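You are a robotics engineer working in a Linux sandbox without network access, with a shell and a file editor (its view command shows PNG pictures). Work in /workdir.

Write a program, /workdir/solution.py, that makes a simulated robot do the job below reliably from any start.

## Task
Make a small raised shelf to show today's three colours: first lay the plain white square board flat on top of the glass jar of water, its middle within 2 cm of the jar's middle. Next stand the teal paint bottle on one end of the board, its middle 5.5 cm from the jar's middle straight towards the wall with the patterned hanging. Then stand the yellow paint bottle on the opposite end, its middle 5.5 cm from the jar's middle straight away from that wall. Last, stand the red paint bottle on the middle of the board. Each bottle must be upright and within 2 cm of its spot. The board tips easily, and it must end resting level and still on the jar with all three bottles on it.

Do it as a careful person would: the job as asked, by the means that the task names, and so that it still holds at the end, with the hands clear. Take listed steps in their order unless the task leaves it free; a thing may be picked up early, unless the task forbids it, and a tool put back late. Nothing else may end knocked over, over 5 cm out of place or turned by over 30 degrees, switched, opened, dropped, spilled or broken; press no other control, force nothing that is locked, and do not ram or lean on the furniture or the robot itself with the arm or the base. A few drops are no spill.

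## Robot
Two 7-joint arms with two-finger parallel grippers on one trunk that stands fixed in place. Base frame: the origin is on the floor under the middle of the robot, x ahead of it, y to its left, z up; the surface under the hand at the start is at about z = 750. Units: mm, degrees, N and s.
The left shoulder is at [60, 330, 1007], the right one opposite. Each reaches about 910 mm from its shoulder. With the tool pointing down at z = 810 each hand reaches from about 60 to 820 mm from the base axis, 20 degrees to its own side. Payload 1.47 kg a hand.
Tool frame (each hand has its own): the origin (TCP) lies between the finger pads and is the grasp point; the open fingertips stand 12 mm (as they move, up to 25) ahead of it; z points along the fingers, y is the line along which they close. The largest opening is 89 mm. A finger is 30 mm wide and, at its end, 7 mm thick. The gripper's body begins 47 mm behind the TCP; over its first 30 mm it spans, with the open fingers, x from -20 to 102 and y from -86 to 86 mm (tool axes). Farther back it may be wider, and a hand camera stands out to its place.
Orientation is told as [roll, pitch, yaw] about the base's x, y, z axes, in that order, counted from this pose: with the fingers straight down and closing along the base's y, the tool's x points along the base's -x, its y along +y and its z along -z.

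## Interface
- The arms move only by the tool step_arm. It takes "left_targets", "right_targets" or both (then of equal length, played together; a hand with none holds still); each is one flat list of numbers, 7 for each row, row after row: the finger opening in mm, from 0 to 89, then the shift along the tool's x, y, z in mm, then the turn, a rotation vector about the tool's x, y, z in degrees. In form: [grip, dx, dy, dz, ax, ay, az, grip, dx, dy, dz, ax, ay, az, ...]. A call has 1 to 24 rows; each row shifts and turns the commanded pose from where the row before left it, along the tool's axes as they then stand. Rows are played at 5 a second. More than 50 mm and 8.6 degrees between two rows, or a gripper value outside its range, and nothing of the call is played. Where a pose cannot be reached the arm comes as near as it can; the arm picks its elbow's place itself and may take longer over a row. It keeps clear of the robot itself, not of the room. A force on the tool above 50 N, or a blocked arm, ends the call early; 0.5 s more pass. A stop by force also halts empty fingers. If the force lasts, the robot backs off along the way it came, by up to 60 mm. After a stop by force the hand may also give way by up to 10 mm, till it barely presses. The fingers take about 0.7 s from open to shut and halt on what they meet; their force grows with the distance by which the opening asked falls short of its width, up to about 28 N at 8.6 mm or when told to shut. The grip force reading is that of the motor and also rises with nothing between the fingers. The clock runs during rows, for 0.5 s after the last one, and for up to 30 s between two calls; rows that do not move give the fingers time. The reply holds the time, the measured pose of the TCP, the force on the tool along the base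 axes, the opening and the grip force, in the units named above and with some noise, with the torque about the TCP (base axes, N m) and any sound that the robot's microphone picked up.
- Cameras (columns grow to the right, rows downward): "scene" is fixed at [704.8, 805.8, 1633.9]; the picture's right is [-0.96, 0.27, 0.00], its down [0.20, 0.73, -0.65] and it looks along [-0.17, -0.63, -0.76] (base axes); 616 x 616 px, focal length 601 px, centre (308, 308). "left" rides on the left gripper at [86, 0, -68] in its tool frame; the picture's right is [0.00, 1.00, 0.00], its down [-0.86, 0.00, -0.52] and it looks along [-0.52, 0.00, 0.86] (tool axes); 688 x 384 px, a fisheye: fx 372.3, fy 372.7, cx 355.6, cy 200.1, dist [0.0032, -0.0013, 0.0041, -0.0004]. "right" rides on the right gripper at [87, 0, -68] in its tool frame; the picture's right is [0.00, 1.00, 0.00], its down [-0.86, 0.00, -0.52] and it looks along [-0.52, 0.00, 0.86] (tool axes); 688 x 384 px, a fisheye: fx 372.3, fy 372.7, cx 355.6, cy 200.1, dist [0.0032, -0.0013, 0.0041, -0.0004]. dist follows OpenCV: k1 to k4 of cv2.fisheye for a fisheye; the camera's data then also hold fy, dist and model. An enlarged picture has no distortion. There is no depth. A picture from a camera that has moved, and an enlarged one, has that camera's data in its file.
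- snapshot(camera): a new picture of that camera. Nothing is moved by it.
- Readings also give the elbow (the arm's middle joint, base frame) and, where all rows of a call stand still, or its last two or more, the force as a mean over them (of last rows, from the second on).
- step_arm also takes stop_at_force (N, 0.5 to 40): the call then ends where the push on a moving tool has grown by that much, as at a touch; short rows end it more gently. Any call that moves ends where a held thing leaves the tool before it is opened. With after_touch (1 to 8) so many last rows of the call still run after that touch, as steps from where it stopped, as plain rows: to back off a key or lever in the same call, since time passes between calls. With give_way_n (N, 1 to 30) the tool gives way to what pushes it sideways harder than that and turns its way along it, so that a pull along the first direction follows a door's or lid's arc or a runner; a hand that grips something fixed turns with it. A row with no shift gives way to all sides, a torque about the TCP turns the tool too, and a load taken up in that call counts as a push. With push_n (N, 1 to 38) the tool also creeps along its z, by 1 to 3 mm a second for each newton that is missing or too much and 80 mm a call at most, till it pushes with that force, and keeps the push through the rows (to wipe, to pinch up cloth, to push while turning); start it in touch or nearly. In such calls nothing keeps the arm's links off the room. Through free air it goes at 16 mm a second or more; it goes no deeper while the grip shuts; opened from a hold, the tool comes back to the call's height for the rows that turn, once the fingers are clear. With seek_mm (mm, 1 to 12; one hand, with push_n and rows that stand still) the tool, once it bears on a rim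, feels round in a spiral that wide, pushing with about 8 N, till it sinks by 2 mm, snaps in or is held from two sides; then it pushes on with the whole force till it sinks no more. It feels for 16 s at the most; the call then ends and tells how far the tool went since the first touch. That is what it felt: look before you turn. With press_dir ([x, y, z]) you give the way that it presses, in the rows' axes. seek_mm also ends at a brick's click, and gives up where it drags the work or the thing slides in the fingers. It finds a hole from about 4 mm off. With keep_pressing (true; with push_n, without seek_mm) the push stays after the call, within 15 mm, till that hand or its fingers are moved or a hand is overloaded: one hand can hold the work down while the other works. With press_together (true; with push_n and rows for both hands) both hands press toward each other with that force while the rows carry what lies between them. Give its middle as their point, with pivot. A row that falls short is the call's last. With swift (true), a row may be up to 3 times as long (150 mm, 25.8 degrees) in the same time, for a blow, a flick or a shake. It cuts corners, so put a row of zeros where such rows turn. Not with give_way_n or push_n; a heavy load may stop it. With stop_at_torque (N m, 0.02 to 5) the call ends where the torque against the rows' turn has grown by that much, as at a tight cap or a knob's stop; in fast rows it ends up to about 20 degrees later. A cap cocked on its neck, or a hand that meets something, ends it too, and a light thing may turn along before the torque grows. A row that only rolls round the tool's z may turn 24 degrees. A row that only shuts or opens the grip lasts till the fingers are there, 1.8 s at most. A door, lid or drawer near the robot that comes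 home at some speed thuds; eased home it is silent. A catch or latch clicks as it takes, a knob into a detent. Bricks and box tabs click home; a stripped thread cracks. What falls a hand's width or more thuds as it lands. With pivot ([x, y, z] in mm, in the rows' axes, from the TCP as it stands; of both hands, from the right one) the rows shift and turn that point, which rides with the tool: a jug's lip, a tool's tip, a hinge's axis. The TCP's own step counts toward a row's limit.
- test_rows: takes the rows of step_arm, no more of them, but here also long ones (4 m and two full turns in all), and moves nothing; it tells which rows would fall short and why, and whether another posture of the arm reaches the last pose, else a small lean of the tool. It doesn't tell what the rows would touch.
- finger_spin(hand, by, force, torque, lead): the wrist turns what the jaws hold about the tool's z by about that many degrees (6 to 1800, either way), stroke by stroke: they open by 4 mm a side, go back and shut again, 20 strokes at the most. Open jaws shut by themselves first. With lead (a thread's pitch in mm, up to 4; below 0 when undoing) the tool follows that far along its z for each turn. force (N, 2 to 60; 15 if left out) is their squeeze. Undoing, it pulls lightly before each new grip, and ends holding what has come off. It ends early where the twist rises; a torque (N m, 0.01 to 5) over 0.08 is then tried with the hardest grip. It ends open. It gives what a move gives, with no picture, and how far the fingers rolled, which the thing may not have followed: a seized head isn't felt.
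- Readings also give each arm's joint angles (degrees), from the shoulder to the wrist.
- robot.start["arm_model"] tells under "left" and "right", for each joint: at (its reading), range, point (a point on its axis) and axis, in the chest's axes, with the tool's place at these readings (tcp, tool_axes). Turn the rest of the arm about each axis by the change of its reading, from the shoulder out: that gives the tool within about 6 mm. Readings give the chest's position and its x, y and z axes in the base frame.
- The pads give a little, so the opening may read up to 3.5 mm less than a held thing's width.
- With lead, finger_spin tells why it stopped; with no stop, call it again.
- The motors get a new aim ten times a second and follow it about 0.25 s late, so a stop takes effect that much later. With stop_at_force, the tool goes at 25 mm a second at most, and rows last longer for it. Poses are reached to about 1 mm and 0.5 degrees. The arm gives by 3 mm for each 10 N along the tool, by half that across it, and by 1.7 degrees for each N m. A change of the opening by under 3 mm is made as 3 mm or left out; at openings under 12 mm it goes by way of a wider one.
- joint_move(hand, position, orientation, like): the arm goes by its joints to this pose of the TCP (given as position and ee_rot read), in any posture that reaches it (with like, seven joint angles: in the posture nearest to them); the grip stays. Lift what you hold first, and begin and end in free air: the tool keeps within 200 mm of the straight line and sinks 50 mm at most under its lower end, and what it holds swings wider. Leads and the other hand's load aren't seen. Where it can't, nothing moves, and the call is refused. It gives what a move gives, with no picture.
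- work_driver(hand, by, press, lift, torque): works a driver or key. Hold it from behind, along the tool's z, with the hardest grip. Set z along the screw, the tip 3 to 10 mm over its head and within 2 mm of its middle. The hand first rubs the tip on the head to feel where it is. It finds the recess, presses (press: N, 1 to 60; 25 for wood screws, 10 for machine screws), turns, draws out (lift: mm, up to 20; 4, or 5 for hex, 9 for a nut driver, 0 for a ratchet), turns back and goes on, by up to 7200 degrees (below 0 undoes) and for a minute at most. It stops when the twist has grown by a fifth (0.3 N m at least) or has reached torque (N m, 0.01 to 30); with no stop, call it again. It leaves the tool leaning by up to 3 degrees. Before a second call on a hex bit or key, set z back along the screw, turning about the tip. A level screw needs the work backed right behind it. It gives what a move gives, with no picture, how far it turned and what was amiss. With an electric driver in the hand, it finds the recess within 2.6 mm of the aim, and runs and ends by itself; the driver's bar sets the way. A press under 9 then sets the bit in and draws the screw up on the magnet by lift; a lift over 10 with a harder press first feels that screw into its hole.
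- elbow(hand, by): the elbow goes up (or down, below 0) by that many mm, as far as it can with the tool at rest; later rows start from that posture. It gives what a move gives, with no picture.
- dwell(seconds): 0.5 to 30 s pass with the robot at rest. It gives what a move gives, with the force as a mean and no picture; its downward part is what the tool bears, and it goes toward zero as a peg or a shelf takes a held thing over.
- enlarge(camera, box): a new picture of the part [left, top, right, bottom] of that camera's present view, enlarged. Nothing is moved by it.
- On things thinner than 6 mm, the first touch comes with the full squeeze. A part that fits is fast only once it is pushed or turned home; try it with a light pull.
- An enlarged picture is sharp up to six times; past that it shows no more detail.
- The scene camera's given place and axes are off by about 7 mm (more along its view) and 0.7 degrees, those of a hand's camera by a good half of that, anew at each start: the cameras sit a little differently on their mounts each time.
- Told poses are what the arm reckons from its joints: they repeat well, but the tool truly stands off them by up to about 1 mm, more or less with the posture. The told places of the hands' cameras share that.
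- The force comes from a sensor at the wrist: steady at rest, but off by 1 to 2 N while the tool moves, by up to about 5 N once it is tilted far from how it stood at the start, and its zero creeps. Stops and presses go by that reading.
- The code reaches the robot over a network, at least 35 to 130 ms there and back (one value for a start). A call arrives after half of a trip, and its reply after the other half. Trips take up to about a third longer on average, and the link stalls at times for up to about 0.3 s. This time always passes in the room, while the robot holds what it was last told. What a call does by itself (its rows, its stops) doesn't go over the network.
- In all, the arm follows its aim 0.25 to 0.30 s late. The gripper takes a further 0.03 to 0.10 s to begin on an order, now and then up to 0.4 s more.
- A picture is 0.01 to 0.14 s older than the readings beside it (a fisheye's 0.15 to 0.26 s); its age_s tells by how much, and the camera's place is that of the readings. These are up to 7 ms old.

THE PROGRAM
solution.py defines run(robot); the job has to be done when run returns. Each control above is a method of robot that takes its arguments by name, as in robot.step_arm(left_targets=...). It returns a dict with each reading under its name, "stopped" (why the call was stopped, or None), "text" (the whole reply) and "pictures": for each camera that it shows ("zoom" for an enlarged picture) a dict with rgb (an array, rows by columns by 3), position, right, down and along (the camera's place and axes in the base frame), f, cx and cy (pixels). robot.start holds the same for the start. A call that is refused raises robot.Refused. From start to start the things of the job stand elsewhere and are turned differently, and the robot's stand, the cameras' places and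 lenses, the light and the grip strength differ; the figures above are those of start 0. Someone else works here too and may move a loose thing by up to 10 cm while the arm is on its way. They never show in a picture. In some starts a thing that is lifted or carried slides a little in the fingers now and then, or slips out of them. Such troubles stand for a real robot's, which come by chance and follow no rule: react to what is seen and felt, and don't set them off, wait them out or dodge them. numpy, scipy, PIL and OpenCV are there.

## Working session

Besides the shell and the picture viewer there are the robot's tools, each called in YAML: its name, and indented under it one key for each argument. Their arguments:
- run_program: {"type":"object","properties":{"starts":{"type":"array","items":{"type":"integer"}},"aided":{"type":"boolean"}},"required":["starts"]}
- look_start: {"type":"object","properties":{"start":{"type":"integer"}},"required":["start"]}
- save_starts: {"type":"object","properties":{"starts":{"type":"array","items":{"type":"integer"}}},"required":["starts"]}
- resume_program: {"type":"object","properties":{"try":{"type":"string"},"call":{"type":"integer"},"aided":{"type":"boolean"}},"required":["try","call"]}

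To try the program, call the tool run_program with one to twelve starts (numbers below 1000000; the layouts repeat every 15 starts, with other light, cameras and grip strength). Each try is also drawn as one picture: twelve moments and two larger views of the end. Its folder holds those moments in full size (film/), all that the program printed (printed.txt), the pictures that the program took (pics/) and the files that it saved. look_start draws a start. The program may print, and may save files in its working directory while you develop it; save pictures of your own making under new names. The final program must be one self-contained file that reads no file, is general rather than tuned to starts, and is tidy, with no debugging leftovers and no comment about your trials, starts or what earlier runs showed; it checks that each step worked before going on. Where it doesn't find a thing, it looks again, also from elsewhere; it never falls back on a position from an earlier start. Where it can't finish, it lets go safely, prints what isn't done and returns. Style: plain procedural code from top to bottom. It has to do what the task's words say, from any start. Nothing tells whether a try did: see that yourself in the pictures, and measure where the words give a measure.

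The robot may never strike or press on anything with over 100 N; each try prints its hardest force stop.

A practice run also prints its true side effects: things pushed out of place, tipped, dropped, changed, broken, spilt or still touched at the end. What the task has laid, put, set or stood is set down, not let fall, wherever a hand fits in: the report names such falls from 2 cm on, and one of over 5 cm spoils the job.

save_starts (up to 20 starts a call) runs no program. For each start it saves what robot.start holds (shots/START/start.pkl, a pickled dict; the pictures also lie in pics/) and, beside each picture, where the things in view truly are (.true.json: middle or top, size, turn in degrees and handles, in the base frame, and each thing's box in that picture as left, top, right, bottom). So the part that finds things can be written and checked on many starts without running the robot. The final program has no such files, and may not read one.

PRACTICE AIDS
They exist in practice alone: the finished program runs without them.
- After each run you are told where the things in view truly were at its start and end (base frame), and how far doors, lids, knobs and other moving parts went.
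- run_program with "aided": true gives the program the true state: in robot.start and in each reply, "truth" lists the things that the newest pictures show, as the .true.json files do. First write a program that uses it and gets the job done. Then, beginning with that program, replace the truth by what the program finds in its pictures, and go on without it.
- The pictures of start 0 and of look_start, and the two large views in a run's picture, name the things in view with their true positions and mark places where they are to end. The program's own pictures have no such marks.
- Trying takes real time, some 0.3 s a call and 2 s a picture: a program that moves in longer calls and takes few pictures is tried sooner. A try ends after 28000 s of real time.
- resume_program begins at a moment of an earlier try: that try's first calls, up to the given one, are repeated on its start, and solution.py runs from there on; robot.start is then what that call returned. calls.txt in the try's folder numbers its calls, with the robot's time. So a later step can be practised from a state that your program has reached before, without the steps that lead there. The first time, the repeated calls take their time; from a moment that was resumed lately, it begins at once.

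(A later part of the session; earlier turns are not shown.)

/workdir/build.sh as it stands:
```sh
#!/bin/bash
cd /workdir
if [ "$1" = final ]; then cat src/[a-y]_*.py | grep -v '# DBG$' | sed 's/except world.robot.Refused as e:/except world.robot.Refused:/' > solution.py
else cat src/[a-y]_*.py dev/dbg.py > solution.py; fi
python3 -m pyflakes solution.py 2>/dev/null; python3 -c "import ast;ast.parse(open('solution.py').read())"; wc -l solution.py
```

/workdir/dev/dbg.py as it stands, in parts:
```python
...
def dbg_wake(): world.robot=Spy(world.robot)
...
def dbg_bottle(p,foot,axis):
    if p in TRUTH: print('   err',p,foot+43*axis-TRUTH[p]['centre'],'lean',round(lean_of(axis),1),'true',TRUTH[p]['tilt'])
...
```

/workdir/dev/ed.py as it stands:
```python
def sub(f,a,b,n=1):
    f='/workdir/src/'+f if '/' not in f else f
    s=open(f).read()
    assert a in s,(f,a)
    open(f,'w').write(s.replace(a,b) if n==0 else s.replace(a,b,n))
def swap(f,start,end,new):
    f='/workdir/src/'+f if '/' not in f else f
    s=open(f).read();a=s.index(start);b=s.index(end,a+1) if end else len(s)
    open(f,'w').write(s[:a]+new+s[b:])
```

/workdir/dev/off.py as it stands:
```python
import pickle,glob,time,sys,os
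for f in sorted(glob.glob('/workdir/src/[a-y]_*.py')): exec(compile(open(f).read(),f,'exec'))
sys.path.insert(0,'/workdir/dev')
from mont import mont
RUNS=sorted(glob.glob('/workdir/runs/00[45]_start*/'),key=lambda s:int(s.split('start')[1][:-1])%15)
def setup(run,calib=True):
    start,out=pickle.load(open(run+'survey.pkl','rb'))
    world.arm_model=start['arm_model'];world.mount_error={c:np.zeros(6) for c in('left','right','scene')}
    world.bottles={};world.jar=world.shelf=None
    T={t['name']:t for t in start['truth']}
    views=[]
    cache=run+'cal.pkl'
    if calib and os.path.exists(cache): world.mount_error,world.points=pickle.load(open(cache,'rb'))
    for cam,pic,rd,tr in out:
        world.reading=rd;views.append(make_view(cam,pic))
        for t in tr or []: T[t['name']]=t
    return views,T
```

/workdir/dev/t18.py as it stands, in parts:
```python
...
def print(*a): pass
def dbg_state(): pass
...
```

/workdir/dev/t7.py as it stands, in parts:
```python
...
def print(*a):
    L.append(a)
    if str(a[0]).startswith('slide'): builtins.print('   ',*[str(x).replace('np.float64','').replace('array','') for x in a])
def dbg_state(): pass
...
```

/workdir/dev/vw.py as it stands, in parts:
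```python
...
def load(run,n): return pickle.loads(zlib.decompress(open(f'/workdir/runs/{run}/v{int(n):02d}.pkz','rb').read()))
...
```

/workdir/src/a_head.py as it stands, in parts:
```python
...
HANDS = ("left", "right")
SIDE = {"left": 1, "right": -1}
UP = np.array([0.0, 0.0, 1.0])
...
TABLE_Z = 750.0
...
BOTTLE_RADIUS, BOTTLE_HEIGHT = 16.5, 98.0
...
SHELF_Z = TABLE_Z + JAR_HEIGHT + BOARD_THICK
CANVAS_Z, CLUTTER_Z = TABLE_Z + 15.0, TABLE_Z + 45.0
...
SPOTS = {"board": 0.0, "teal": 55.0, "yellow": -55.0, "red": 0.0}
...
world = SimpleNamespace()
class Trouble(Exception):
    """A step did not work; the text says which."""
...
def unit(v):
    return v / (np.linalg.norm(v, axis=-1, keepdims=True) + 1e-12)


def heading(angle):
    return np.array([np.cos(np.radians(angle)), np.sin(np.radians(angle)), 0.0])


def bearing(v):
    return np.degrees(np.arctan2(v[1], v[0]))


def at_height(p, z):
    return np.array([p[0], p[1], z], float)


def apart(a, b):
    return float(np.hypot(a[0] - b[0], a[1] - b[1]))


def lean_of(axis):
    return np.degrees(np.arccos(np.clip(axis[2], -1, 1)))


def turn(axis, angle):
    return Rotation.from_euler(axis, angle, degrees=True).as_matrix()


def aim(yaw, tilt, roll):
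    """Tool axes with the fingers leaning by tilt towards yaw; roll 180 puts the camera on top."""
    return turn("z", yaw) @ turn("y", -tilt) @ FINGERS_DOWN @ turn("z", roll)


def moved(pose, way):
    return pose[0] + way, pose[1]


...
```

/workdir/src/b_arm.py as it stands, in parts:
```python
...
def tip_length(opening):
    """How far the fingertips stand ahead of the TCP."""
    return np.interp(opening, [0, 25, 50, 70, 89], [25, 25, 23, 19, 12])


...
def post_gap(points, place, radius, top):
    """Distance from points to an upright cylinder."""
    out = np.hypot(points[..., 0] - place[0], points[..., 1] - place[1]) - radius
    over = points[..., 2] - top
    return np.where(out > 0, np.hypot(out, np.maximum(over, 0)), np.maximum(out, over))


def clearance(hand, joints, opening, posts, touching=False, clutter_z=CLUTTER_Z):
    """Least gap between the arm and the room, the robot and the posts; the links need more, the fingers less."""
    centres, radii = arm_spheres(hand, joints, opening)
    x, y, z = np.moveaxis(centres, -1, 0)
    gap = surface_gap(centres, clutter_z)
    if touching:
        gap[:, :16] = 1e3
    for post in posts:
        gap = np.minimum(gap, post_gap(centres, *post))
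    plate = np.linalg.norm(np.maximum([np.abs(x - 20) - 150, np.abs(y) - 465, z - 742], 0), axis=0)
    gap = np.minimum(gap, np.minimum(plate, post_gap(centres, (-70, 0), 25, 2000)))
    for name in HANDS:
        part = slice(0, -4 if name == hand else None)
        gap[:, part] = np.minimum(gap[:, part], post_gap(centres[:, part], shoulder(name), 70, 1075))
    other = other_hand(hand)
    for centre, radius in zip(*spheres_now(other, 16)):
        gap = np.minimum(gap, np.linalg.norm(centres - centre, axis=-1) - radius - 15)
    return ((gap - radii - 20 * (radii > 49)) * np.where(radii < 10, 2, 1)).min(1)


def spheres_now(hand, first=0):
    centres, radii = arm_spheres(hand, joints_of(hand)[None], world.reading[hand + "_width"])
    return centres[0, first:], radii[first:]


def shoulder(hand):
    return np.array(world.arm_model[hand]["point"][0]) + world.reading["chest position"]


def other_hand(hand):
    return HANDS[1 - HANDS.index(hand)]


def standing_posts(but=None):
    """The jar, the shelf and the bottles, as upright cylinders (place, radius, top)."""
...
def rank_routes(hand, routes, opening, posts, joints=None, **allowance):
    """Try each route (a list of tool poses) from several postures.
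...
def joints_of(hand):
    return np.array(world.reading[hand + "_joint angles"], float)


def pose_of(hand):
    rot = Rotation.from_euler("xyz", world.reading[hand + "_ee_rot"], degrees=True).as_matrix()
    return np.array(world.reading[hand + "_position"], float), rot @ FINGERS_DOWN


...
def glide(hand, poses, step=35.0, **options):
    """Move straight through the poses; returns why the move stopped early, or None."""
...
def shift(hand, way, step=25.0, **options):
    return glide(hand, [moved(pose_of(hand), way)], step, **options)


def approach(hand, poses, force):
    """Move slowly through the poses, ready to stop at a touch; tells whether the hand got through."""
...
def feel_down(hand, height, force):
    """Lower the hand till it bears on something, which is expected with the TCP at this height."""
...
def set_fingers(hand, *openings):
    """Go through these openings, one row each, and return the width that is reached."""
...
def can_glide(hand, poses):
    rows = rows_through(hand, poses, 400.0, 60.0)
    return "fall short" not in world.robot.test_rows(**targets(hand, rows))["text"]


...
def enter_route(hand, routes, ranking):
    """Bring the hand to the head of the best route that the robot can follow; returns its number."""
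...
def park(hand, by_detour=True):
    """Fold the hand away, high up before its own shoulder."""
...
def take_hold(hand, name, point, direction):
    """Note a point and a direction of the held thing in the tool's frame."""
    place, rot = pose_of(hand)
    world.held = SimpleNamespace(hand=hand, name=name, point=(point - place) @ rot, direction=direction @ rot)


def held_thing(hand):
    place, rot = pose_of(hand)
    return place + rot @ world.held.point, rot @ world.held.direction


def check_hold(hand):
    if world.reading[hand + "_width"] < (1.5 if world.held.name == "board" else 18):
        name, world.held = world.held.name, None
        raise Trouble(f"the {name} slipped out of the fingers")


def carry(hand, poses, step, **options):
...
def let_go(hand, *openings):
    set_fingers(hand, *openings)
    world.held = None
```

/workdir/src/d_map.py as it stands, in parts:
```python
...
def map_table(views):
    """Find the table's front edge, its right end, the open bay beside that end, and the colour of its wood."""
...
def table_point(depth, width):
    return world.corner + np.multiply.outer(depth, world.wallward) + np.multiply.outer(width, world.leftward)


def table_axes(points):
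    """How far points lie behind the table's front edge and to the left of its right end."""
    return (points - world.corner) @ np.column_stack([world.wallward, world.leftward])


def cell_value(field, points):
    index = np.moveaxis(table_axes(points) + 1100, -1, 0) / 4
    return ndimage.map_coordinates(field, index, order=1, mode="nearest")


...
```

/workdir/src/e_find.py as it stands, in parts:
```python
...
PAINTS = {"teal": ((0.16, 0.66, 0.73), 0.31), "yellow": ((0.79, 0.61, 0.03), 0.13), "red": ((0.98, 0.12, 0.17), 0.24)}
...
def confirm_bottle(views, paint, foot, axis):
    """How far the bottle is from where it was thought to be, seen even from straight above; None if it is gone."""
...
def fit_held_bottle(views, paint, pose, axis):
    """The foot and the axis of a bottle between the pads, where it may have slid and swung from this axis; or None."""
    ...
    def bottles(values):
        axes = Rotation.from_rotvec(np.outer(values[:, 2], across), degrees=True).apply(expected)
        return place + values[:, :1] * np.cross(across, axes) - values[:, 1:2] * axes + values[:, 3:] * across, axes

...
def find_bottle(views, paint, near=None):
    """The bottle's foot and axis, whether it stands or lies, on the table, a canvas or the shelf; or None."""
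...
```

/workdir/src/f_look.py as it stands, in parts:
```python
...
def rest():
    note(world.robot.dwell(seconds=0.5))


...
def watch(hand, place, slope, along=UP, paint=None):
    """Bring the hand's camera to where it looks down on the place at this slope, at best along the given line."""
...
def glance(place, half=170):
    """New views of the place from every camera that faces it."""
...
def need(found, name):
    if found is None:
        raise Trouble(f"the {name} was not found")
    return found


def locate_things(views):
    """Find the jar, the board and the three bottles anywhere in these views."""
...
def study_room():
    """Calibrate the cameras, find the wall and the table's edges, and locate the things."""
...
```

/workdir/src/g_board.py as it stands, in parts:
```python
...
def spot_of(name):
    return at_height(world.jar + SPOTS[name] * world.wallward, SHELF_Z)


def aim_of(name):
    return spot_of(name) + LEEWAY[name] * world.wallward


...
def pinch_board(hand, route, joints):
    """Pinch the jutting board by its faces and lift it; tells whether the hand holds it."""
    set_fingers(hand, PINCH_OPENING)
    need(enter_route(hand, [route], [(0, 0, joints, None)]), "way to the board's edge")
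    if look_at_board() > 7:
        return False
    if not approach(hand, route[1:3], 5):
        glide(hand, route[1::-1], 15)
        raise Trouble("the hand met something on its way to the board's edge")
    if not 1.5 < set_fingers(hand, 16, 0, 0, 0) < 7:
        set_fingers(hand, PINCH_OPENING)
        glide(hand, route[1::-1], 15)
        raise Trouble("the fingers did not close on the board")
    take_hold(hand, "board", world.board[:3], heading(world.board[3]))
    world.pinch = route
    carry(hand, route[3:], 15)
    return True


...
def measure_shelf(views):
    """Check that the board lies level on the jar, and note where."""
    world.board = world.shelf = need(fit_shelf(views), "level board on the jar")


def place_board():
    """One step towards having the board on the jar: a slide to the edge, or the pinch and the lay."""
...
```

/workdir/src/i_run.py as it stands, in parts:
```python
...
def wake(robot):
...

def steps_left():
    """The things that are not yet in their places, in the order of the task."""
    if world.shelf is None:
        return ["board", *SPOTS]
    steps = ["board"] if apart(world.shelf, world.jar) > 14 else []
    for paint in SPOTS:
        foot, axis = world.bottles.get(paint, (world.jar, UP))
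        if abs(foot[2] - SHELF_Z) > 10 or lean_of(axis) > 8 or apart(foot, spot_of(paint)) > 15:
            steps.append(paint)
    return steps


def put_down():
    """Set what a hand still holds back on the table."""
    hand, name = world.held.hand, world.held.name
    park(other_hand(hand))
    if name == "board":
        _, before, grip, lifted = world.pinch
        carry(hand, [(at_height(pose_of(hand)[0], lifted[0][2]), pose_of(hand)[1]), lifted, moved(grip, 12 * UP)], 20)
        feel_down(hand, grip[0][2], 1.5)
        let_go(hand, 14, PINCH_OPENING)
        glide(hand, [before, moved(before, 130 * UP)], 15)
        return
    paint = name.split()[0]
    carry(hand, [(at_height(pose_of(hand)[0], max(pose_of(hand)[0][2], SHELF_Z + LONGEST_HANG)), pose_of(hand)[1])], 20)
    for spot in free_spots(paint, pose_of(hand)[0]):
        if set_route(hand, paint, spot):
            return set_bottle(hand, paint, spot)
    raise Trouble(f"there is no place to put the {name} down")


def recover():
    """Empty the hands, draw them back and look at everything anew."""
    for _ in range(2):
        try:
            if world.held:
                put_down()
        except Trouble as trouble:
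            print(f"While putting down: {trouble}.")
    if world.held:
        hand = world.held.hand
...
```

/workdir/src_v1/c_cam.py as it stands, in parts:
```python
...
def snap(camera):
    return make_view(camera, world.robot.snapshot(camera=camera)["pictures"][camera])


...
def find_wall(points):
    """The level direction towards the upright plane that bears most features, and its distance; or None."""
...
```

```bash
cd /workdir && cat > src/h_bottle.py <<'EOF'
# ---------------------------------------------------------------- the bottles

BOTTLE_OPENING, RELEASE_OPENING = 62, 42
# Grips on a standing bottle: the height on it, how far ahead of the TCP the pads take it, and a cost.
GRIPS = [(54, 5, 0.0), (62, 14, 0.6), (94, 6, 2.5)]
# A bottle that has slid to the very fingertips hangs this far below the TCP.
LONGEST_HANG = 125.0
# The height of a bottle's foot while it passes from hand to hand.
OFFER_Z = SHELF_Z + 80


def standing_grips(hand, foot, axis):
    """Grips on a bottle that stands or is held out, as (kind, tilt, cost, opening, tool pose)."""
    grips = []
    for (height, ahead, cost), tilt, side in product(GRIPS, (25, 40, 55, 70), range(-75, 76, 15)):
        rot = righting(axis).T @ aim(bearing(foot - shoulder(hand)) + side, tilt, 180)
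        grips.append((height, tilt, cost, BOTTLE_OPENING, (foot + height * axis - ahead * rot[:, 2], rot)))
    return grips


def lying_grips(foot, axis):
    """Grips across a lying bottle, tilted along it; to gain reach also rolled round it, or askew so that it turns."""
    grips = []
    for (roll, skew), height, tilt, camera in product(
            ((0, 0), (-22, 0), (22, 0), (0, -25), (0, 25), (0, -45), (0, 45)), (50, 25),
            (-55, -40, -25, -10, 10, 25, 40, 55), (0, 180)):
        if tilt > 0 and height > 25:
            height = 35
        rolling, along = Rotation.from_rotvec(roll * axis, degrees=True).as_matrix(), turn("z", skew) @ axis
        rot, down = rolling @ aim(bearing(-along), -tilt, camera), rolling @ -UP
        corner = 15 * rot[:, 0] * np.sign(rot[:, 0] @ down)
        tips = (foot + height * axis - (corner @ along) * min(abs(tilt) / 40, 1) * along
                + (9 - abs(roll) / 4 - corner @ down) * down)
        cost = abs(roll) / 11 + abs(skew) / 8 + (height == 25)
        pose = tips - tip_length(33) * rot[:, 2], rot
        grips.append(((roll, skew), (tilt, height), cost, 46 + 0.8 * abs(skew), pose))
    return grips


def as_gripped(pose, foot, axis):
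    """The foot and the axis of a bottle once the pads have closed on it and turned it square to them."""
    across, height = pose[1][:, 1], (pose[0] + 15 * pose[1][:, 2] - foot) @ axis
    square = unit(axis - (axis @ across) * across)
    return foot + height * (axis - square), square


def pick_route(hand, paint, grip):
    """The poses over the bottle, before it, at it, and with it lifted clear of what stands near."""
    foot, axis = world.bottles[paint]
    near = [top for place, radius, top in standing_posts(paint) if apart(place, foot) < radius + 150]
    clear = max(near + [CLUTTER_Z]) + (LONGEST_HANG if axis[2] > 0.7 else 80)
    before = moved(grip, -55 * grip[1][:, 2])
    hover = at_height(before[0] - 25 * grip[1][:, 2], foot[2] + 80 + 90 * axis[2])
    lifted = at_height(grip[0] + 15 * unit(shoulder(hand) - foot), max(clear, grip[0][2] + 40))
    return [(hover, grip[1]), before, grip, (lifted, grip[1])]


def resting_pose(pose, foot, axis, spot, twist=0.0):
    """The tool pose that stands a bottle, held like this, on the spot and turned by twist.

    Held out at OFFER_Z, the bottle leans as far as it takes to keep the fingers from pointing up.
    """
    if spot[2] == OFFER_Z:
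        axis = unit(axis - max(axis @ pose[1][:, 2], 0) * pose[1][:, 2])
    swing = turn("z", twist) @ righting(axis)
    return spot + swing @ (pose[0] - foot), swing @ pose[1]


def rank_sets(hand, pose, foot, axis, spot, paint, joints):
    """Ways to carry the bottle from this pose to the spot, to set it down and to draw back, the best first.

    They are told as (cost, route). The way over the table top is preferred to one across the open bay.
    """
    if spot[2] != OFFER_Z and axis @ pose[1][:, 2] > 0:
        return []
    depth, width = table_axes(spot)
    vias = [(foot + spot) / 2]
    if table_axes(foot)[1] < 0 and depth < world.bay_depth + 60:
        vias = np.linspace(table_point(world.bay_depth + 60, max(width, 90)), vias[0], 3)
    for number, via in enumerate(vias):
        line = np.vstack([np.linspace(foot, via, 20), np.linspace(via, spot, 20)])
        tops = [top for place, radius, top in standing_posts(paint)
                if np.linalg.norm((line - place)[:, :2], axis=1).min() < radius + 45]
        height = max(tops + [CLUTTER_Z + 20, spot[2] - 70]) + LONGEST_HANG + 5
        routes = []
        for twist in range(-165, 166, 15):
            passing = resting_pose(pose, foot, axis, at_height(via, spot[2]), twist / 2)
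            rested = resting_pose(pose, foot, axis, spot, twist)
            back = moved(rested, -55 * rested[1][:, 2])
            routes.append([pose, *((at_height(place, height), rot) for place, rot in (passing, rested)),
                           rested, back, moved(back, 70 * UP)])
        ranking = rank_routes(hand, routes, RELEASE_OPENING, standing_posts(paint), joints, touching=True)
        if ranking:
            return [(cost + number, routes[k]) for cost, k, _, _ in ranking]
    return []


def rank_picks(paint, hands):
    """Ways to pick the bottle up, the best first; grips of a kind that has missed it cost more."""
    foot, axis = world.bottles[paint]
    stands, picks = lean_of(axis) < 65, []
    for hand in hands:
        grips = standing_grips(hand, foot, axis) if stands else lying_grips(foot, axis)
        routes, taken = [pick_route(hand, paint, grip[-1]) for grip in grips], []
        for cost, number, first, last in rank_routes(hand, routes, BOTTLE_OPENING, standing_posts(paint), touching=True,
                                                     clutter_z=CLUTTER_Z if stands else CANVAS_Z + 5):
            kind, tilt, extra, opening, _ = grips[number]
            alike = [joints for other, joints in taken if other == (kind, tilt)]
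            if len(alike) < 3 and all(np.abs(first - joints).max() > 40 for joints in alike):
                taken.append(((kind, tilt), first))
                picks.append(SimpleNamespace(
                    cost=cost + extra + 2 * world.misses.count((paint, kind)), hand=hand, kind=kind,
                    opening=opening, route=routes[number], first=first, last=last))
    return sorted(picks, key=lambda pick: pick.cost)


def best_move(paint, picks, spots):
    """The best of these picks and of these spots to lead on to; or None."""
    least, best = np.inf, None
    for pick, spot in product(picks[:60], spots):
        if pick.cost + 2 > least:
            break
        grip, lifted = pick.route[2:]
        foot, axis = as_gripped(grip, *world.bottles[paint])
        ways = rank_sets(pick.hand, lifted, foot + lifted[0] - grip[0], axis, spot, paint, pick.last)
        if ways and pick.cost + ways[0][0] < least:
            least, best = pick.cost + ways[0][0], (paint, pick, spot)
    if best: print('plan', paint, best[1].hand, best[1].kind, round(lean_of(-best[1].route[2][1][:, 2])), round(least, 1), best[2])  # DBG
    return best


def table_spots(paint, start, z=TABLE_Z):
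    """Spots on or over the bare table, clear of the edges, of other things and of each other; the handiest first."""
    places = table_point(*np.mgrid[80:450:20, 80:600:20].reshape(2, -1))
    free = (cell_value(world.to_clutter, places) > 55) & (np.linalg.norm((places - start)[:, :2], axis=1) > 60)
    for place, radius, _ in standing_posts(paint):
        free &= post_gap(places, place, radius, 2000) > 65
    spots = []
    for place in sorted(places[free], key=lambda place: apart(place, start) + 3 * apart(place, (400, 0))):
        if all(apart(place, spot) > 100 for spot in spots):
            spots.append(at_height(place, z))
    return spots[:4]


def plan_move(paint):
    """The next move for this bottle, as (bottle to be picked, pick, spot); or None.

    Where it can't go straight to the shelf, it goes to the free table or to the other hand; failing that,
    a bottle beside it is taken out of the way.
    """
    start = world.bottles[paint][0]
    beside = [name for name, (foot, _) in world.bottles.items() if foot[2] < CLUTTER_Z and apart(foot, start) < 190]
    for name in [paint] + sorted(set(beside) - {paint}, key=lambda name: apart(world.bottles[name][0], start)):
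        picks = rank_picks(name, HANDS)
        for spots in ([aim_of(name)] * (name == paint), table_spots(name, start), table_spots(name, start, OFFER_Z)):
            move = best_move(name, picks, spots)
            if move:
                return move
    return None


def seek_bottle(hand, paint):
    """Look aslant at where the bottle was, and find it near there."""
    place = world.bottles[paint][0] + 40 * UP
    watch(hand, place, 45, paint=paint)
    world.bottles[paint] = need(find_bottle(glance(place, 220), paint, place), paint + " bottle")
    dbg_state()  # DBG


def reach_bottle(paint, pick):
    """Follow the route to the bottle, correcting it by sight, and grip; tells whether the fingers hold it."""
    hand, (foot, axis) = pick.hand, world.bottles[paint]
    for pose in pick.route[1:3]:
        rest()
        error = np.zeros(3) if world.held else confirm_bottle([snap(hand)], paint, foot, axis)
        if error is None:
            return False
        world.bottles[paint] = foot + error, axis
        dbg_state()  # DBG
        if not approach(hand, [moved(pose, error)], 4):
            if np.linalg.norm(pose_of(hand)[0] - pick.route[2][0] - error) > 5:
                return False
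            shift(hand, 1.5 * UP)
    return 22 < set_fingers(hand, pick.opening - 12, 0, 0, 0) < 35


def pick_bottle(paint, pick):
    """Grip the bottle where it rests or in the other hand, and lift it; tells whether the hand holds it."""
    hand, (hover, before, grip, lifted) = pick.hand, pick.route
    set_fingers(hand, pick.opening)
    need(enter_route(hand, [pick.route], [(0, 0, pick.first, None)]), f"way to the {paint} bottle")
    if not reach_bottle(paint, pick):
        print('miss', world.reading[hand + "_width"])  # DBG
        set_fingers(hand, 45, pick.opening)
        if np.linalg.norm(pose_of(hand)[0] - grip[0]) < 45:
            world.misses.append((paint, pick.kind))
            shift(hand, before[0] - grip[0], 15)
        glide(hand, [moved(hover, 40 * UP)], 15)
        return False
    print('grip', world.reading[hand + "_width"], world.reading["clock"])  # DBG
    if world.held:
        giver = world.held.hand
        let_go(giver, 42, 55)
        shift(giver, -75 * pose_of(giver)[1][:, 2], 15)
        park(giver)
    else:
        world.taken_from = pick.route
    take_hold(hand, paint + " bottle", *as_gripped(pose_of(hand), *world.bottles.pop(paint)))
    carry(hand, [moved(pose_of(hand), lifted[0] - grip[0])], 25)
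    return True


def carry_bottle(hand, paint, spots):
    """Carry the held bottle over the first of these spots that can be reached, and return that spot."""
    for spot in spots:
        for _, route in rank_sets(hand, pose_of(hand), *held_thing(hand), spot, paint, joints_of(hand))[:6]:
            if can_glide(hand, route[1:]):
                carry(hand, route[1:4 if spot[2] == OFFER_Z else 3], 35)
                watch(other_hand(hand), spot + 65 * UP, 22, pose_of(hand)[1][:, 1])
                return spot
    raise Trouble(f"there is no way on with the {paint} bottle")


def measure_held_bottle(hand, paint):
    """See how the bottle sits in the fingers, if need be from other sides; returns the views."""
    for slope in (None, 35, 10):
        foot, axis = held_thing(hand)
        middle = foot + BOTTLE_HEIGHT / 2 * axis
        if slope:
            watch(other_hand(hand), middle, slope)
        views = glance(middle, 220)
        check_hold(hand)
        bottle = fit_held_bottle(views, paint, pose_of(hand), axis)
        if bottle is not None:
            dbg_bottle(paint, *bottle)  # DBG
            take_hold(hand, paint + " bottle", *bottle)
            return views
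    raise Trouble(f"the {paint} bottle can't be seen in the hand")


def hand_over(giver, paint, spot):
    """Hold the bottle out over the table and take it with the other hand."""
    for other in [spot] + table_spots(paint, spot, OFFER_Z):
        world.bottles.pop(paint, None)
        carry_bottle(giver, paint, [other] + table_spots(paint, spot, OFFER_Z))
        measure_held_bottle(giver, paint)
        world.bottles[paint] = held_thing(giver)
        picks = rank_picks(paint, [other_hand(giver)])
        print('takes', [(p.kind, round(p.cost, 1)) for p in picks[:5]])  # DBG
        if picks and pick_bottle(paint, picks[0]):
            return
        park(other_hand(giver))
    raise Trouble(f"the other hand could not take the {paint} bottle")


def lower_bottle(hand, paint, spot):
    """Straighten the held bottle by sight and lower it till the spot bears it; returns the poses for drawing back."""
    for _ in range(6):
        views = measure_held_bottle(hand, paint)
        if spot[2] == SHELF_Z:
            measure_shelf(views)
        now = pose_of(hand)
        rested = resting_pose(now, *held_thing(hand), spot)
        level = at_height(rested[0], max(now[0][2], rested[0][2] + 10)), rested[1]
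        back = moved(rested, -55 * rested[1][:, 2])
        route = [now, level, rested, back, moved(back, 70 * UP)]
        if not rank_routes(hand, [route], RELEASE_OPENING - 4, standing_posts(), joints_of(hand), touching=True):
            raise Trouble(f"there is no room to set the {paint} bottle down as it is held")
        glide(hand, [level, moved(rested, 10 * UP)], 10, stop_at_force=2.5)
        check_hold(hand)
        swing = np.degrees(Rotation.from_matrix(now[1].T @ rested[1]).magnitude())
        if now[0][2] < rested[0][2] + 20 and apart(now[0], rested[0]) < 9 and swing < 6:
            landed = feel_down(hand, rested[0][2], 1)
            check_hold(hand)
            if landed:
                return route[3:]
    raise Trouble(f"the {paint} bottle did not come to rest")


def inspect_shelf(hand):
    """Look across the row, and note where the board and the bottles on it are."""
    middle = at_height(world.jar, SHELF_Z + 30)
    watch(hand, middle, 25, world.leftward)
    views = glance(middle, 220)
    measure_shelf(views)
    for paint, (foot, _) in world.bottles.items():
        if foot[2] > CLUTTER_Z:
            world.bottles[paint] = need(find_bottle(views, paint, foot), paint + " bottle")
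    dbg_state()  # DBG


def set_bottle(hand, paint, goals):
    """Stand the held bottle on one of the goals, or else on the free table, let go and see how it stands."""
    helper = other_hand(hand)
    spot = carry_bottle(hand, paint, goals + table_spots(paint, pose_of(hand)[0]))
    way_back = lower_bottle(hand, paint, spot)
    world.bottles[paint] = held_thing(hand)
    let_go(hand, *world.reading[hand + "_width"] + np.array([5, 9, 13]))
    glide(hand, way_back, 15)
    park(hand)
    if spot[2] == SHELF_Z:
        inspect_shelf(helper)
    else:
        seek_bottle(helper, paint)
    park(helper)


def place_bottle(paint):
    """One step towards having the bottle on the shelf."""
    name, pick, spot = need(plan_move(paint), f"way to move the {paint} bottle")
    if not pick_bottle(name, pick):
        seek_bottle(pick.hand, name)
    elif spot[2] == OFFER_Z:
        hand_over(pick.hand, name, spot)
        set_bottle(other_hand(pick.hand), name, [aim_of(name)] * (name == paint))
    else:
        set_bottle(pick.hand, name, [spot])


EOF
python3 - <<'EOF'
exec(open('/workdir/dev/ed.py').read())
sub('a_head.py','def aim(yaw, tilt, roll):','''def righting(axis):
    """The shortest turn that sets this axis upright."""
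    return Rotation.from_rotvec(unit(np.cross(axis, UP)) * lean_of(axis), degrees=True).as_matrix()


def aim(yaw, tilt, roll):''')
sub('b_arm.py','''    other = other_hand(hand)
    for centre, radius in zip(*spheres_now(other, 16)):
        gap = np.minimum(gap, np.linalg.norm(centres - centre, axis=-1) - radius - 15)
''','''    other = other_hand(hand)
    for centre, radius in zip(*spheres_now(other, 0 if world.held and world.held.hand == other else 16)):
        gap = np.minimum(gap, np.linalg.norm(centres - centre, axis=-1) - radius - 15 * (radius > 10))
''')
sub('g_board.py','world.pinch = route','world.taken_from = route')
EOF
python3 - <<'EOF'
exec(open('/workdir/dev/off.py').read())
ax=heading(0)
for g in lying_grips(np.array([0,0,766.5]),ax)[:32:2]:
    print(g[1],g[4][1][:,2].round(2),(g[4][0]+25*g[4][1][:,2]).round())
EOF
```

```text
(-55, 50) [-0.82 -0.   -0.57] [ 41.  -0. 769.]
(-40, 50) [-0.64 -0.   -0.77] [ 38.  -0. 767.]
(-25, 50) [-0.42 -0.   -0.91] [ 41.  -0. 763.]
(-10, 50) [-0.17 -0.   -0.98] [ 46.  -0. 759.]
(10, 35) [ 0.17  0.   -0.98] [ 39.   0. 759.]
(25, 35) [ 0.42  0.   -0.91] [ 44.   0. 763.]
(40, 35) [ 0.64  0.   -0.77] [ 47.   0. 767.]
(55, 35) [ 0.82  0.   -0.57] [ 44.   0. 769.]
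(-55, 25) [-0.82 -0.   -0.57] [ 16.  -0. 769.]
(-40, 25) [-0.64 -0.   -0.77] [ 13.  -0. 767.]
(-25, 25) [-0.42 -0.   -0.91] [ 16.  -0. 763.]
(-10, 25) [-0.17 -0.   -0.98] [ 21.  -0. 759.]
(10, 25) [ 0.17  0.   -0.98] [ 29.   0. 759.]
(25, 25) [ 0.42  0.   -0.91] [ 34.   0. 763.]
(40, 25) [ 0.64  0.   -0.77] [ 37.   0. 767.]
(55, 25) [ 0.82  0.   -0.57] [ 34.   0. 769.]
```

```bash
cd /workdir && python3 - <<'EOF'
exec(open('/workdir/dev/ed.py').read())
swap('h_bottle.py','    grips = []\n    for (roll, skew), height','def as_gripped','''    grips = []
    for (roll, skew), (height, way, cost), tilt, camera in product(
            ((0, 0), (-22, 0), (22, 0), (0, -25), (0, 25), (0, -45), (0, 45)), LYING_GRIPS, (10, 25, 40, 55), (0, 180)):
        rolling, along = Rotation.from_rotvec(roll * axis, degrees=True).as_matrix(), turn("z", skew) @ axis
        rot, down = rolling @ aim(bearing(way * along), tilt, camera), rolling @ -UP
        corner = 15 * rot[:, 0] * np.sign(rot[:, 0] @ down)
        tips = (foot + height * axis - (corner @ along) * min(tilt / 40, 1) * along
                + (9 - abs(roll) / 4 - corner @ down) * down)
        grips.append(((roll, skew), (tilt, height), cost + abs(roll) / 11 + abs(skew) / 8, 46 + 0.8 * abs(skew),
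                      (tips - tip_length(33) * rot[:, 2], rot)))
    return grips


''')
sub('h_bottle.py','''# A bottle that has slid''','''# Grips on a lying bottle: the height on it, whether the fingers point to the cap or to the foot, and a cost.
LYING_GRIPS = [(50, -1, 0.0), (30, -1, 1.5), (35, 1, 0.0), (20, 1, 1.0)]
# A bottle that has slid''')
sub('h_bottle.py','''        park(giver)
    else:
        world.taken_from = pick.route
''','''        park(giver)
    world.taken_from = pick.route if grip[0][2] < OFFER_Z else None
''')
swap('i_run.py','def steps_left():',None,'''def steps_left():
    """The things that are not yet in their places, in the order of the task."""
    if world.shelf is None:
        return list(SPOTS)
    steps = ["board"] if apart(world.shelf, world.jar) > 20 else []
    for paint in PAINTS:
        foot, axis = world.bottles.get(paint, (world.jar, UP))
        if abs(foot[2] - SHELF_Z) > 10 or lean_of(axis) > 8 or apart(foot, spot_of(paint)) > 17:
            steps.append(paint)
    return steps


def put_back(hand):
    """Lower what the hand holds where it was taken from, or else right here, and let go once it is borne."""
    if world.taken_from:
        _, _, grip, lifted = world.taken_from
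        high = [(at_height(place, SHELF_Z + BOTTLE_HEIGHT + LONGEST_HANG), rot) for place, rot in (pose_of(hand), lifted)]
        if can_glide(hand, [*high, grip]):
            carry(hand, [*high, moved(grip, 40 * UP)], 20)
    if approach(hand, [(at_height(pose_of(hand)[0], TABLE_Z - 10), pose_of(hand)[1])], 2):
        raise Trouble(f"there is nothing to put the {world.held.name} on")
    let_go(hand, *world.reading[hand + "_width"] + np.array([6, 14]))


def recover():
    """Empty the hands, draw them back and look at everything anew."""
    try:
        if world.held:
            hand, name = world.held.hand, world.held.name.split()[0]
            park(other_hand(hand))
            if name in PAINTS:
                world.bottles.pop(name, None)
                carry(hand, [moved(pose_of(hand), 60 * UP)], 15)
                set_bottle(hand, name, [])
    except Trouble as trouble:
        print(f"While putting down: {trouble}.")
    if world.held:
        put_back(world.held.hand)
    for hand in HANDS:
        place, rot = pose_of(hand)
        if place[2] < SHELF_Z + 130:
            glide(hand, [(place - 60 * rot[:, 2], rot), (at_height(place - 60 * rot[:, 2], SHELF_Z + 180), rot)], 20)
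    study_room()


def run(robot):
    wake(robot)
    dbg_wake()  # DBG
    troubles = 0
    try:
        study_room()
        for _ in range(24):
            if not steps_left() or troubles == 8:
                break
            step = steps_left()[0]
            print('==', step, world.reading["clock"])  # DBG
            if step == "board" and world.shelf is not None:
                raise Trouble("the board lies off the middle of the jar")
            try:
                place_board() if step == "board" else place_bottle(step)
            except Trouble as trouble:
                print(f"Trying again: {trouble}.")
                troubles += 1
                recover()
    except Trouble as trouble:
        print(f"Giving up: {trouble}.")
    print("Not done: " + ", ".join(steps_left()) + "." if steps_left() else "The shelf stands.")
''')
EOF
cat > dev/t18.py <<'EOF'
# random lying bottles: simulate the plan sequence
exec(open('/workdir/dev/off.py').read())
np.set_printoptions(precision=0,suppress=True,linewidth=200)
import builtins
def print(*a): pass
def dbg_state(): pass
def parked(h):
    place = at_height(shoulder(h), 1090) + [290, 90 * SIDE[h], 0]
    routes = [[(place, aim(15 * SIDE[h], 10, roll))] for roll in (90, 135, 180, 225, 270)]
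    world.reading[h+'_joint angles']=rank_routes(h,routes,89,[])[0][2];world.reading[h+'_width']=89
def prep(i):
    run=RUNS[i];c=run+'prep.pkl'
    if os.path.exists(c): vars(world).update(pickle.load(open(c,'rb')))
    else:
        views,T=setup(run);views=views[1:]
        start,out=pickle.load(open(run+'survey.pkl','rb'));world.reading=out[0][2]
        world.wallward,world.wall_distance=find_wall(world.points)
        map_table(views);locate_things(views)
        pickle.dump(vars(world),open(c,'wb'))
    world.misses=[];world.held=None
    for h in HANDS: parked(h)
    world.shelf=np.r_[at_height(world.jar,844),0]
def sim_set(name,pick,spots):
    grip,lifted=pick.route[2:];foot,axis=as_gripped(grip,*world.bottles[name]);f=foot+lifted[0]-grip[0]
    for spot in spots:
        ways=rank_sets(pick.hand,lifted,f,axis,spot,name,pick.last)
        if ways: break
    else: return None,None,None
    c,route=ways[0];R=route[3][1]@lifted[1].T
    world.bottles[name]=route[3][0]+R@(f-lifted[0]),R@axis
    return c,route,spot
def tag(s): return 'SHELF' if s[2]==SHELF_Z else f'offer{s[:2]}' if s[2]==OFFER_Z else f'stand{s[:2]}'
def step(p):
    pl=plan_move(p)
    if not pl: return f'FAIL{len(rank_picks(p,HANDS))}'
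    name,pick,spot=pl
    c,route,_=sim_set(name,pick,[spot])
    s=f"{name[0]}:{pick.hand[0]}({pick.kind},{lean_of(-pick.route[2][1][:,2]):.0f})->{tag(spot)} {pick.cost+c:.1f}"
    if spot[2]==OFFER_Z:
        g=pick.hand;t=other_hand(g)
        r=rank_routes(g,[route[:4]],42,standing_posts(name),pick.last,touching=True)
        world.reading[g+'_joint angles']=r[0][3];world.reading[g+'_width']=30;world.held=SimpleNamespace(hand=g)
        picks=rank_picks(name,[t]);world.held=None;parked(g)
        if not picks: return s+' FAILtake'
        k=picks[0];c,route,sp=sim_set(name,k,[aim_of(name)]*(name==p)+table_spots(name,spot))
        s+=f" take{len(picks)}({k.kind},{lean_of(-k.route[2][1][:,2]):.0f},{k.cost:.1f})->"+(tag(sp) if route else 'FAILset')
    return s
def fall(rng,B,p):
    while 1:
        yaw=rng.uniform(-180,180);ax=heading(yaw);foot=at_height(B[p][0],766.5)+rng.uniform(0,25)*ax+heading(yaw+90)*rng.normal(0,20)
        if all(apart(foot+h*ax,f)>35 for q,(f,_) in world.bottles.items() if q!=p for h in (0,25,50,75,98)): return foot,ax
if __name__=='__main__':
  rng=np.random.default_rng(int(sys.argv[2]))
  for i in map(int,sys.argv[3:]):
    prep(i);B=dict(world.bottles)
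    if sys.argv[1]=='0':
        s=[];t=time.time()
        for p in PAINTS: s.append(step(p))
        builtins.print(i,s,round(time.time()-t),flush=True)
    for n in range(int(sys.argv[1])):
        p=list(PAINTS)[n%3];world.bottles=dict(B)
        for q in list(PAINTS)[:n%3]: world.bottles[q]=aim_of(q),UP
        foot,ax=world.bottles[p]=fall(rng,B,p);t=time.time();s=[]
        mid=foot+49*ax-shoulder('right')
        for k in range(5):
            s.append(step(p))
            if 'SHELF' in s[-1] or 'FAIL' in s[-1]: break
        builtins.print(i,p,'r',round(np.hypot(*mid[:2])),'rel',round((bearing(ax)-bearing(mid)+180)%360-180),s,round(time.time()-t),flush=True)
EOF
./build.sh; export OMP_NUM_THREADS=1; (timeout 560 python3 dev/t18.py 0 1 0 1 2 3 4 5 6 7 8 9 10 11 12 13 > /tmp/a.txt 2>&1 &  timeout 560 python3 dev/t18.py 9 1 1 > /tmp/b.txt 2>&1; wait); cat /tmp/a.txt /tmp/b.txt | sed 's/np.float64//g'
```

```text
1825 solution.py
0 ['t:r(62,40)->SHELF 6.8', 'y:r(62,55)->SHELF 4.7', 'r:r(94,55)->SHELF 10.5'] 22
1 ['t:r(62,40)->SHELF 5.7', 'y:r(54,40)->SHELF 4.5', 'r:r(94,40)->SHELF 9.0'] 22
2 ['t:r(54,25)->SHELF 4.5', 'y:r(62,40)->SHELF 4.1', 'r:r(94,40)->SHELF 8.5'] 25
3 ['t:r(62,40)->SHELF 5.9', 'y:r(54,40)->SHELF 4.2', 'r:r(94,40)->SHELF 10.4'] 23
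4 ['t:r(54,25)->SHELF 4.5', 'y:r(54,40)->SHELF 3.7', 'r:r(94,40)->SHELF 8.6'] 24
5 ['t:r(54,25)->SHELF 4.5', 'y:r(62,40)->SHELF 5.6', 'r:r(62,25)->SHELF 5.1'] 15
6 ['t:r(62,25)->SHELF 6.4', 'y:r(62,40)->SHELF 4.2', 'r:r(94,40)->SHELF 7.9'] 23
7 ['t:r(54,25)->SHELF 4.4', 'y:r(54,40)->SHELF 4.1', 'r:r(94,25)->SHELF 8.8'] 19
8 ['t:r(54,25)->SHELF 4.6', 'y:r(62,40)->SHELF 5.7', 'r:r(62,25)->SHELF 5.1'] 12
9 ['t:r(54,25)->SHELF 4.6', 'y:r(62,40)->SHELF 5.7', 'r:r(62,25)->SHELF 5.2'] 14
10 ['t:r(62,55)->SHELF 5.3', 'y:r(62,40)->SHELF 5.5', 'r:r(62,25)->SHELF 5.9'] 12
11 ['t:r(62,25)->SHELF 6.3', 'y:r(54,25)->SHELF 4.5', 'r:r(94,40)->SHELF 6.8'] 18
12 ['t:r(62,40)->SHELF 7.0', 'y:r(62,55)->SHELF 6.1', 'r:r(94,55)->SHELF 11.5'] 23
13 ['t:r(54,40)->SHELF 4.0', 'y:r(62,25)->SHELF 4.3', 'r:r(62,25)->SHELF 5.1'] 18
1 teal r 835 rel 1 ['t:r((-22, 0),45)->offer[815.  69.] 10.3 FAILtake'] 10
1 yellow r 683 rel 163 ['y:r((-22, 0),33)->SHELF 11.2'] 7
1 red r 638 rel 110 ['r:r((0, 0),40)->SHELF 9.2'] 21
1 teal r 787 rel -59 ['y:r(94,40)->stand[815.  69.] 9.8', 't:r((22, 0),24)->offer[886.  -1.] 9.5 FAILtake'] 39
1 yellow r 790 rel -13 ['y:r((0, 0),25)->offer[700. 266.] 8.4 take18(62,54,3.6)->SHELF'] 24
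1 red r 650 rel -106 ['r:r((0, 0),10)->SHELF 9.2'] 14
1 teal r 793 rel -78 ['y:r(94,40)->stand[815.  69.] 9.9', 't:r((22, 0),24)->SHELF 13.8'] 29
1 yellow r 676 rel 167 ['y:r((-22, 0),24)->offer[700. 266.] 17.2 take15(62,25,3.9)->SHELF'] 23
1 red r 679 rel -80 ['r:r((22, 0),33)->SHELF 9.4'] 8
```

```bash
cd /workdir && python3 - <<'EOF'
exec(open('/workdir/dev/ed.py').read())
sub('h_bottle.py','''    for (height, ahead, cost), tilt, side in product(GRIPS, (25, 40, 55, 70), range(-75, 76, 15)):
''','''    for (height, ahead, cost), tilt, side in product(GRIPS, range(25, 116 if world.held else 71, 15), range(-75, 76, 15)):
''')
sub('h_bottle.py','''    for place in sorted(places[free], key=lambda place: apart(place, start) + 3 * apart(place, (400, 0))):
''','''    for place in sorted(places[free], key=lambda place: max(apart(place, shoulder(hand)) for hand in HANDS)):
''')
s=open('dev/t18.py').read()
a=s.index("    if spot[2]==OFFER_Z:\n");b=s.index("def fall(")
s=s[:a]+'''    if spot[2]==OFFER_Z:
        g=pick.hand;t=other_hand(g);joints=pick.last
        for n,other in enumerate([None]+table_spots(name,spot,OFFER_Z)):
            if n:
                f,a=world.bottles[name];ways=rank_sets(g,route[3],f,a,other,name,joints)
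                if not ways: continue
                route=ways[0][1];R=route[3][1]@route[0][1].T;world.bottles[name]=route[3][0]+R@(f-route[0][0]),R@a
            joints=rank_routes(g,[route[:4]],42,standing_posts(name),joints,touching=True)[0][3]
            world.reading[g+'_joint angles']=joints;world.reading[g+'_width']=30;world.held=SimpleNamespace(hand=g)
            picks=rank_picks(name,[t]);world.held=None;parked(g)
            if picks: break
        else: return s+' FAILtake'
        k=picks[0];c,route,sp=sim_set(name,k,[aim_of(name)]*(name==p)+table_spots(name,spot))
        s+=f" {n}take{len(picks)}({k.kind},{lean_of(-k.route[2][1][:,2]):.0f},{k.cost:.1f})->"+(tag(sp) if route else 'FAILset')
    return s
'''+s[b:]
open('dev/t18.py','w').write(s)
EOF
export OMP_NUM_THREADS=1; (timeout 570 python3 dev/t18.py 12 1 1 3 > /tmp/a.txt 2>&1 &  timeout 570 python3 dev/t18.py 9 2 5 0 11 > /tmp/b.txt 2>&1; wait); cat /tmp/a.txt /tmp/b.txt | sed 's/np.float64//g'
```

```text
1 teal r 835 rel 1 ['t:r((-22, 0),45)->offer[815.  69.] 10.3 1take24(62,64,3.7)->SHELF'] 13
1 yellow r 683 rel 163 ['y:r((-22, 0),33)->SHELF 11.3'] 7
1 red r 638 rel 110 ['r:r((0, 0),40)->SHELF 9.0'] 19
1 teal r 787 rel -59 ['y:r(94,40)->stand[815.  69.] 9.9', 't:r((22, 0),24)->offer[886.  -1.] 9.6 1take30(94,18,4.5)->SHELF'] 39
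1 yellow r 790 rel -13 ['y:r((0, 0),25)->offer[686. 280.] 8.6 0take30(62,54,3.7)->SHELF'] 28
1 red r 650 rel -106 ['r:r((0, 0),10)->SHELF 9.2'] 10
1 teal r 793 rel -78 ['y:r(94,40)->stand[815.  69.] 9.9', 't:r((22, 0),24)->SHELF 13.8'] 24
1 yellow r 676 rel 167 ['y:r((-22, 0),24)->offer[686. 280.] 16.8 0take24(62,25,3.7)->SHELF'] 24
1 red r 679 rel -80 ['r:r((22, 0),33)->SHELF 9.4'] 11
1 teal r 708 rel -138 ['y:r(94,55)->stand[815.  69.] 9.8', 't:r((0, 25),55)->SHELF 11.8'] 26
1 yellow r 786 rel 39 ['y:r((0, 0),25)->offer[815.  69.] 8.3 0take24(94,46,3.9)->SHELF'] 12
1 red r 727 rel 6 ['r:r((0, 0),10)->offer[815.  69.] 6.2 0take21(94,60,4.5)->SHELF'] 29
3 teal r 818 rel 45 ['t:r((-22, 0),33)->offer[718.  54.] 7.5 0take42(62,30,2.8)->SHELF'] 9
3 yellow r 747 rel -78 ['y:r((22, 0),24)->SHELF 7.1'] 2
3 red r 732 rel 1 ['r:r((0, 0),25)->offer[718.  54.] 4.5 0take24(62,51,4.4)->stand[747. 111.]', 'r:l(94,25)->SHELF 6.4'] 17
3 teal r 731 rel 108 ['t:r((-22, 0),33)->SHELF 8.4'] 5
3 yellow r 709 rel -103 ['y:r((0, 0),25)->SHELF 6.6'] 4
3 red r 610 rel -150 ['r:r((0, 25),25)->SHELF 11.6'] 13
3 teal r 725 rel 129 ['t:r((0, 0),55)->SHELF 11.0'] 6
3 yellow r 671 rel -176 ['y:r((-22, 0),33)->SHELF 10.9'] 6
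3 red r 649 rel 112 ['r:r((0, 0),25)->SHELF 8.7'] 15
3 teal r 831 rel 46 ['t:r((-22, 0),33)->offer[718.  54.] 9.1 0take44(62,29,2.8)->SHELF'] 7
3 yellow r 701 rel -119 ['y:r((0, 0),55)->SHELF 6.0'] 5
3 red r 722 rel -29 ['r:r((0, 0),10)->offer[718.  54.] 4.2 0take27(94,31,3.9)->SHELF'] 7
5 teal r 776 rel -82 ['t:r((22, 0),33)->offer[440. -12.] 8.7 0take57(62,40,1.9)->SHELF'] 8
5 yellow r 778 rel -138 ['y:r((0, 0),55)->SHELF 10.2'] 2
5 red r 700 rel -103 ['r:r((0, 0),40)->stand[360. -91.] 5.6', 'r:l(62,25)->SHELF 4.7'] 38
5 teal r 820 rel 53 ['t:r((-22, 0),33)->offer[360. -91.] 7.6 0take45(62,49,3.1)->SHELF'] 8
5 yellow r 878 rel -19 ['y:r((0, 0),40)->offer[440. -12.] 11.7 0take57(54,66,1.6)->SHELF'] 11
5 red r 764 rel 49 ['r:r((0, 0),25)->offer[340.   9.] 4.9 0take31(62,50,3.3)->stand[340. -51.]', 'r:r(62,25)->SHELF 4.4'] 19
5 teal r 831 rel -38 ['t:r((0, 0),55)->offer[440. -12.] 6.5 0take45(54,77,1.9)->SHELF'] 7
5 yellow r 882 rel 7 ['y:r((-22, 0),45)->offer[360. -91.] 12.5 0take50(62,65,1.9)->SHELF'] 10
5 red r 781 rel -57 ['r:r((0, 0),55)->offer[340. 109.] 7.2 0take50(62,57,1.9)->stand[340.   9.]', 'r:l(62,25)->SHELF 4.4'] 33
0 teal r 771 rel 67 ['t:r((-22, 0),24)->SHELF 9.6'] 2
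0 yellow r 715 rel -96 ['y:r((22, 0),24)->SHELF 8.6'] 8
0 red r 587 rel 120 ['r:r((0, 0),25)->SHELF 9.9'] 19
0 teal r 790 rel 7 ['t:r((-22, 0),33)->offer[552. 142.] 7.4 0take63(62,29,2.5)->stand[609.  86.]', 't:l(54,55)->SHELF 3.1'] 16
0 yellow r 784 rel -18 ['y:r((0, 0),25)->offer[637. 199.] 4.7 0take36(62,32,3.0)->SHELF'] 9
0 red r 611 rel 112 ['r:r((0, 0),40)->SHELF 9.4'] 16
0 teal r 780 rel -55 ['t:r((0, 0),55)->offer[552. 142.] 5.5 0take42(62,73,2.9)->SHELF'] 8
0 yellow r 683 rel -134 ['y:r((0, 0),25)->SHELF 7.0'] 9
0 red r 702 rel -16 ['r:r((0, 0),25)->offer[637. 199.] 4.1 0take36(94,21,4.3)->SHELF'] 10
11 teal r 851 rel -38 ['t:r((0, 0),55)->offer[662. 181.] 9.3 0take42(54,77,2.2)->stand[761. 280.]', 't:l(54,25)->SHELF 2.7'] 17
11 yellow r 751 rel 99 ['y:r((0, 25),25)->SHELF 16.5'] 3
11 red r 642 rel -112 ['r:r((0, 0),25)->SHELF 8.3'] 14
11 teal r 829 rel -16 ['t:r((-22, 0),45)->offer[662. 181.] 10.3 0take51(62,55,2.4)->SHELF'] 18
11 yellow r 819 rel 9 ['y:r((0, 0),40)->offer[662. 181.] 7.8 0take28(62,55,2.9)->SHELF'] 16
11 red r 724 rel 27 ['r:r((0, 0),10)->offer[845.  -3.] 4.8 0take15(94,86,5.3)->stand[662. 181.]', 'r:l(62,25)->SHELF 5.0'] 20
11 teal r 812 rel 22 ['t:r((-22, 0),33)->offer[662. 181.] 9.7 0take23(94,23,4.3)->SHELF'] 9
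11 yellow r 754 rel -61 ['y:r((22, 0),24)->SHELF 8.7'] 2
11 red r 647 rel -133 ['r:r((22, 0),33)->SHELF 10.1'] 12
```

```bash
cd /workdir && ./build.sh && cp -r src src_v2
```

```text
1825 solution.py
```

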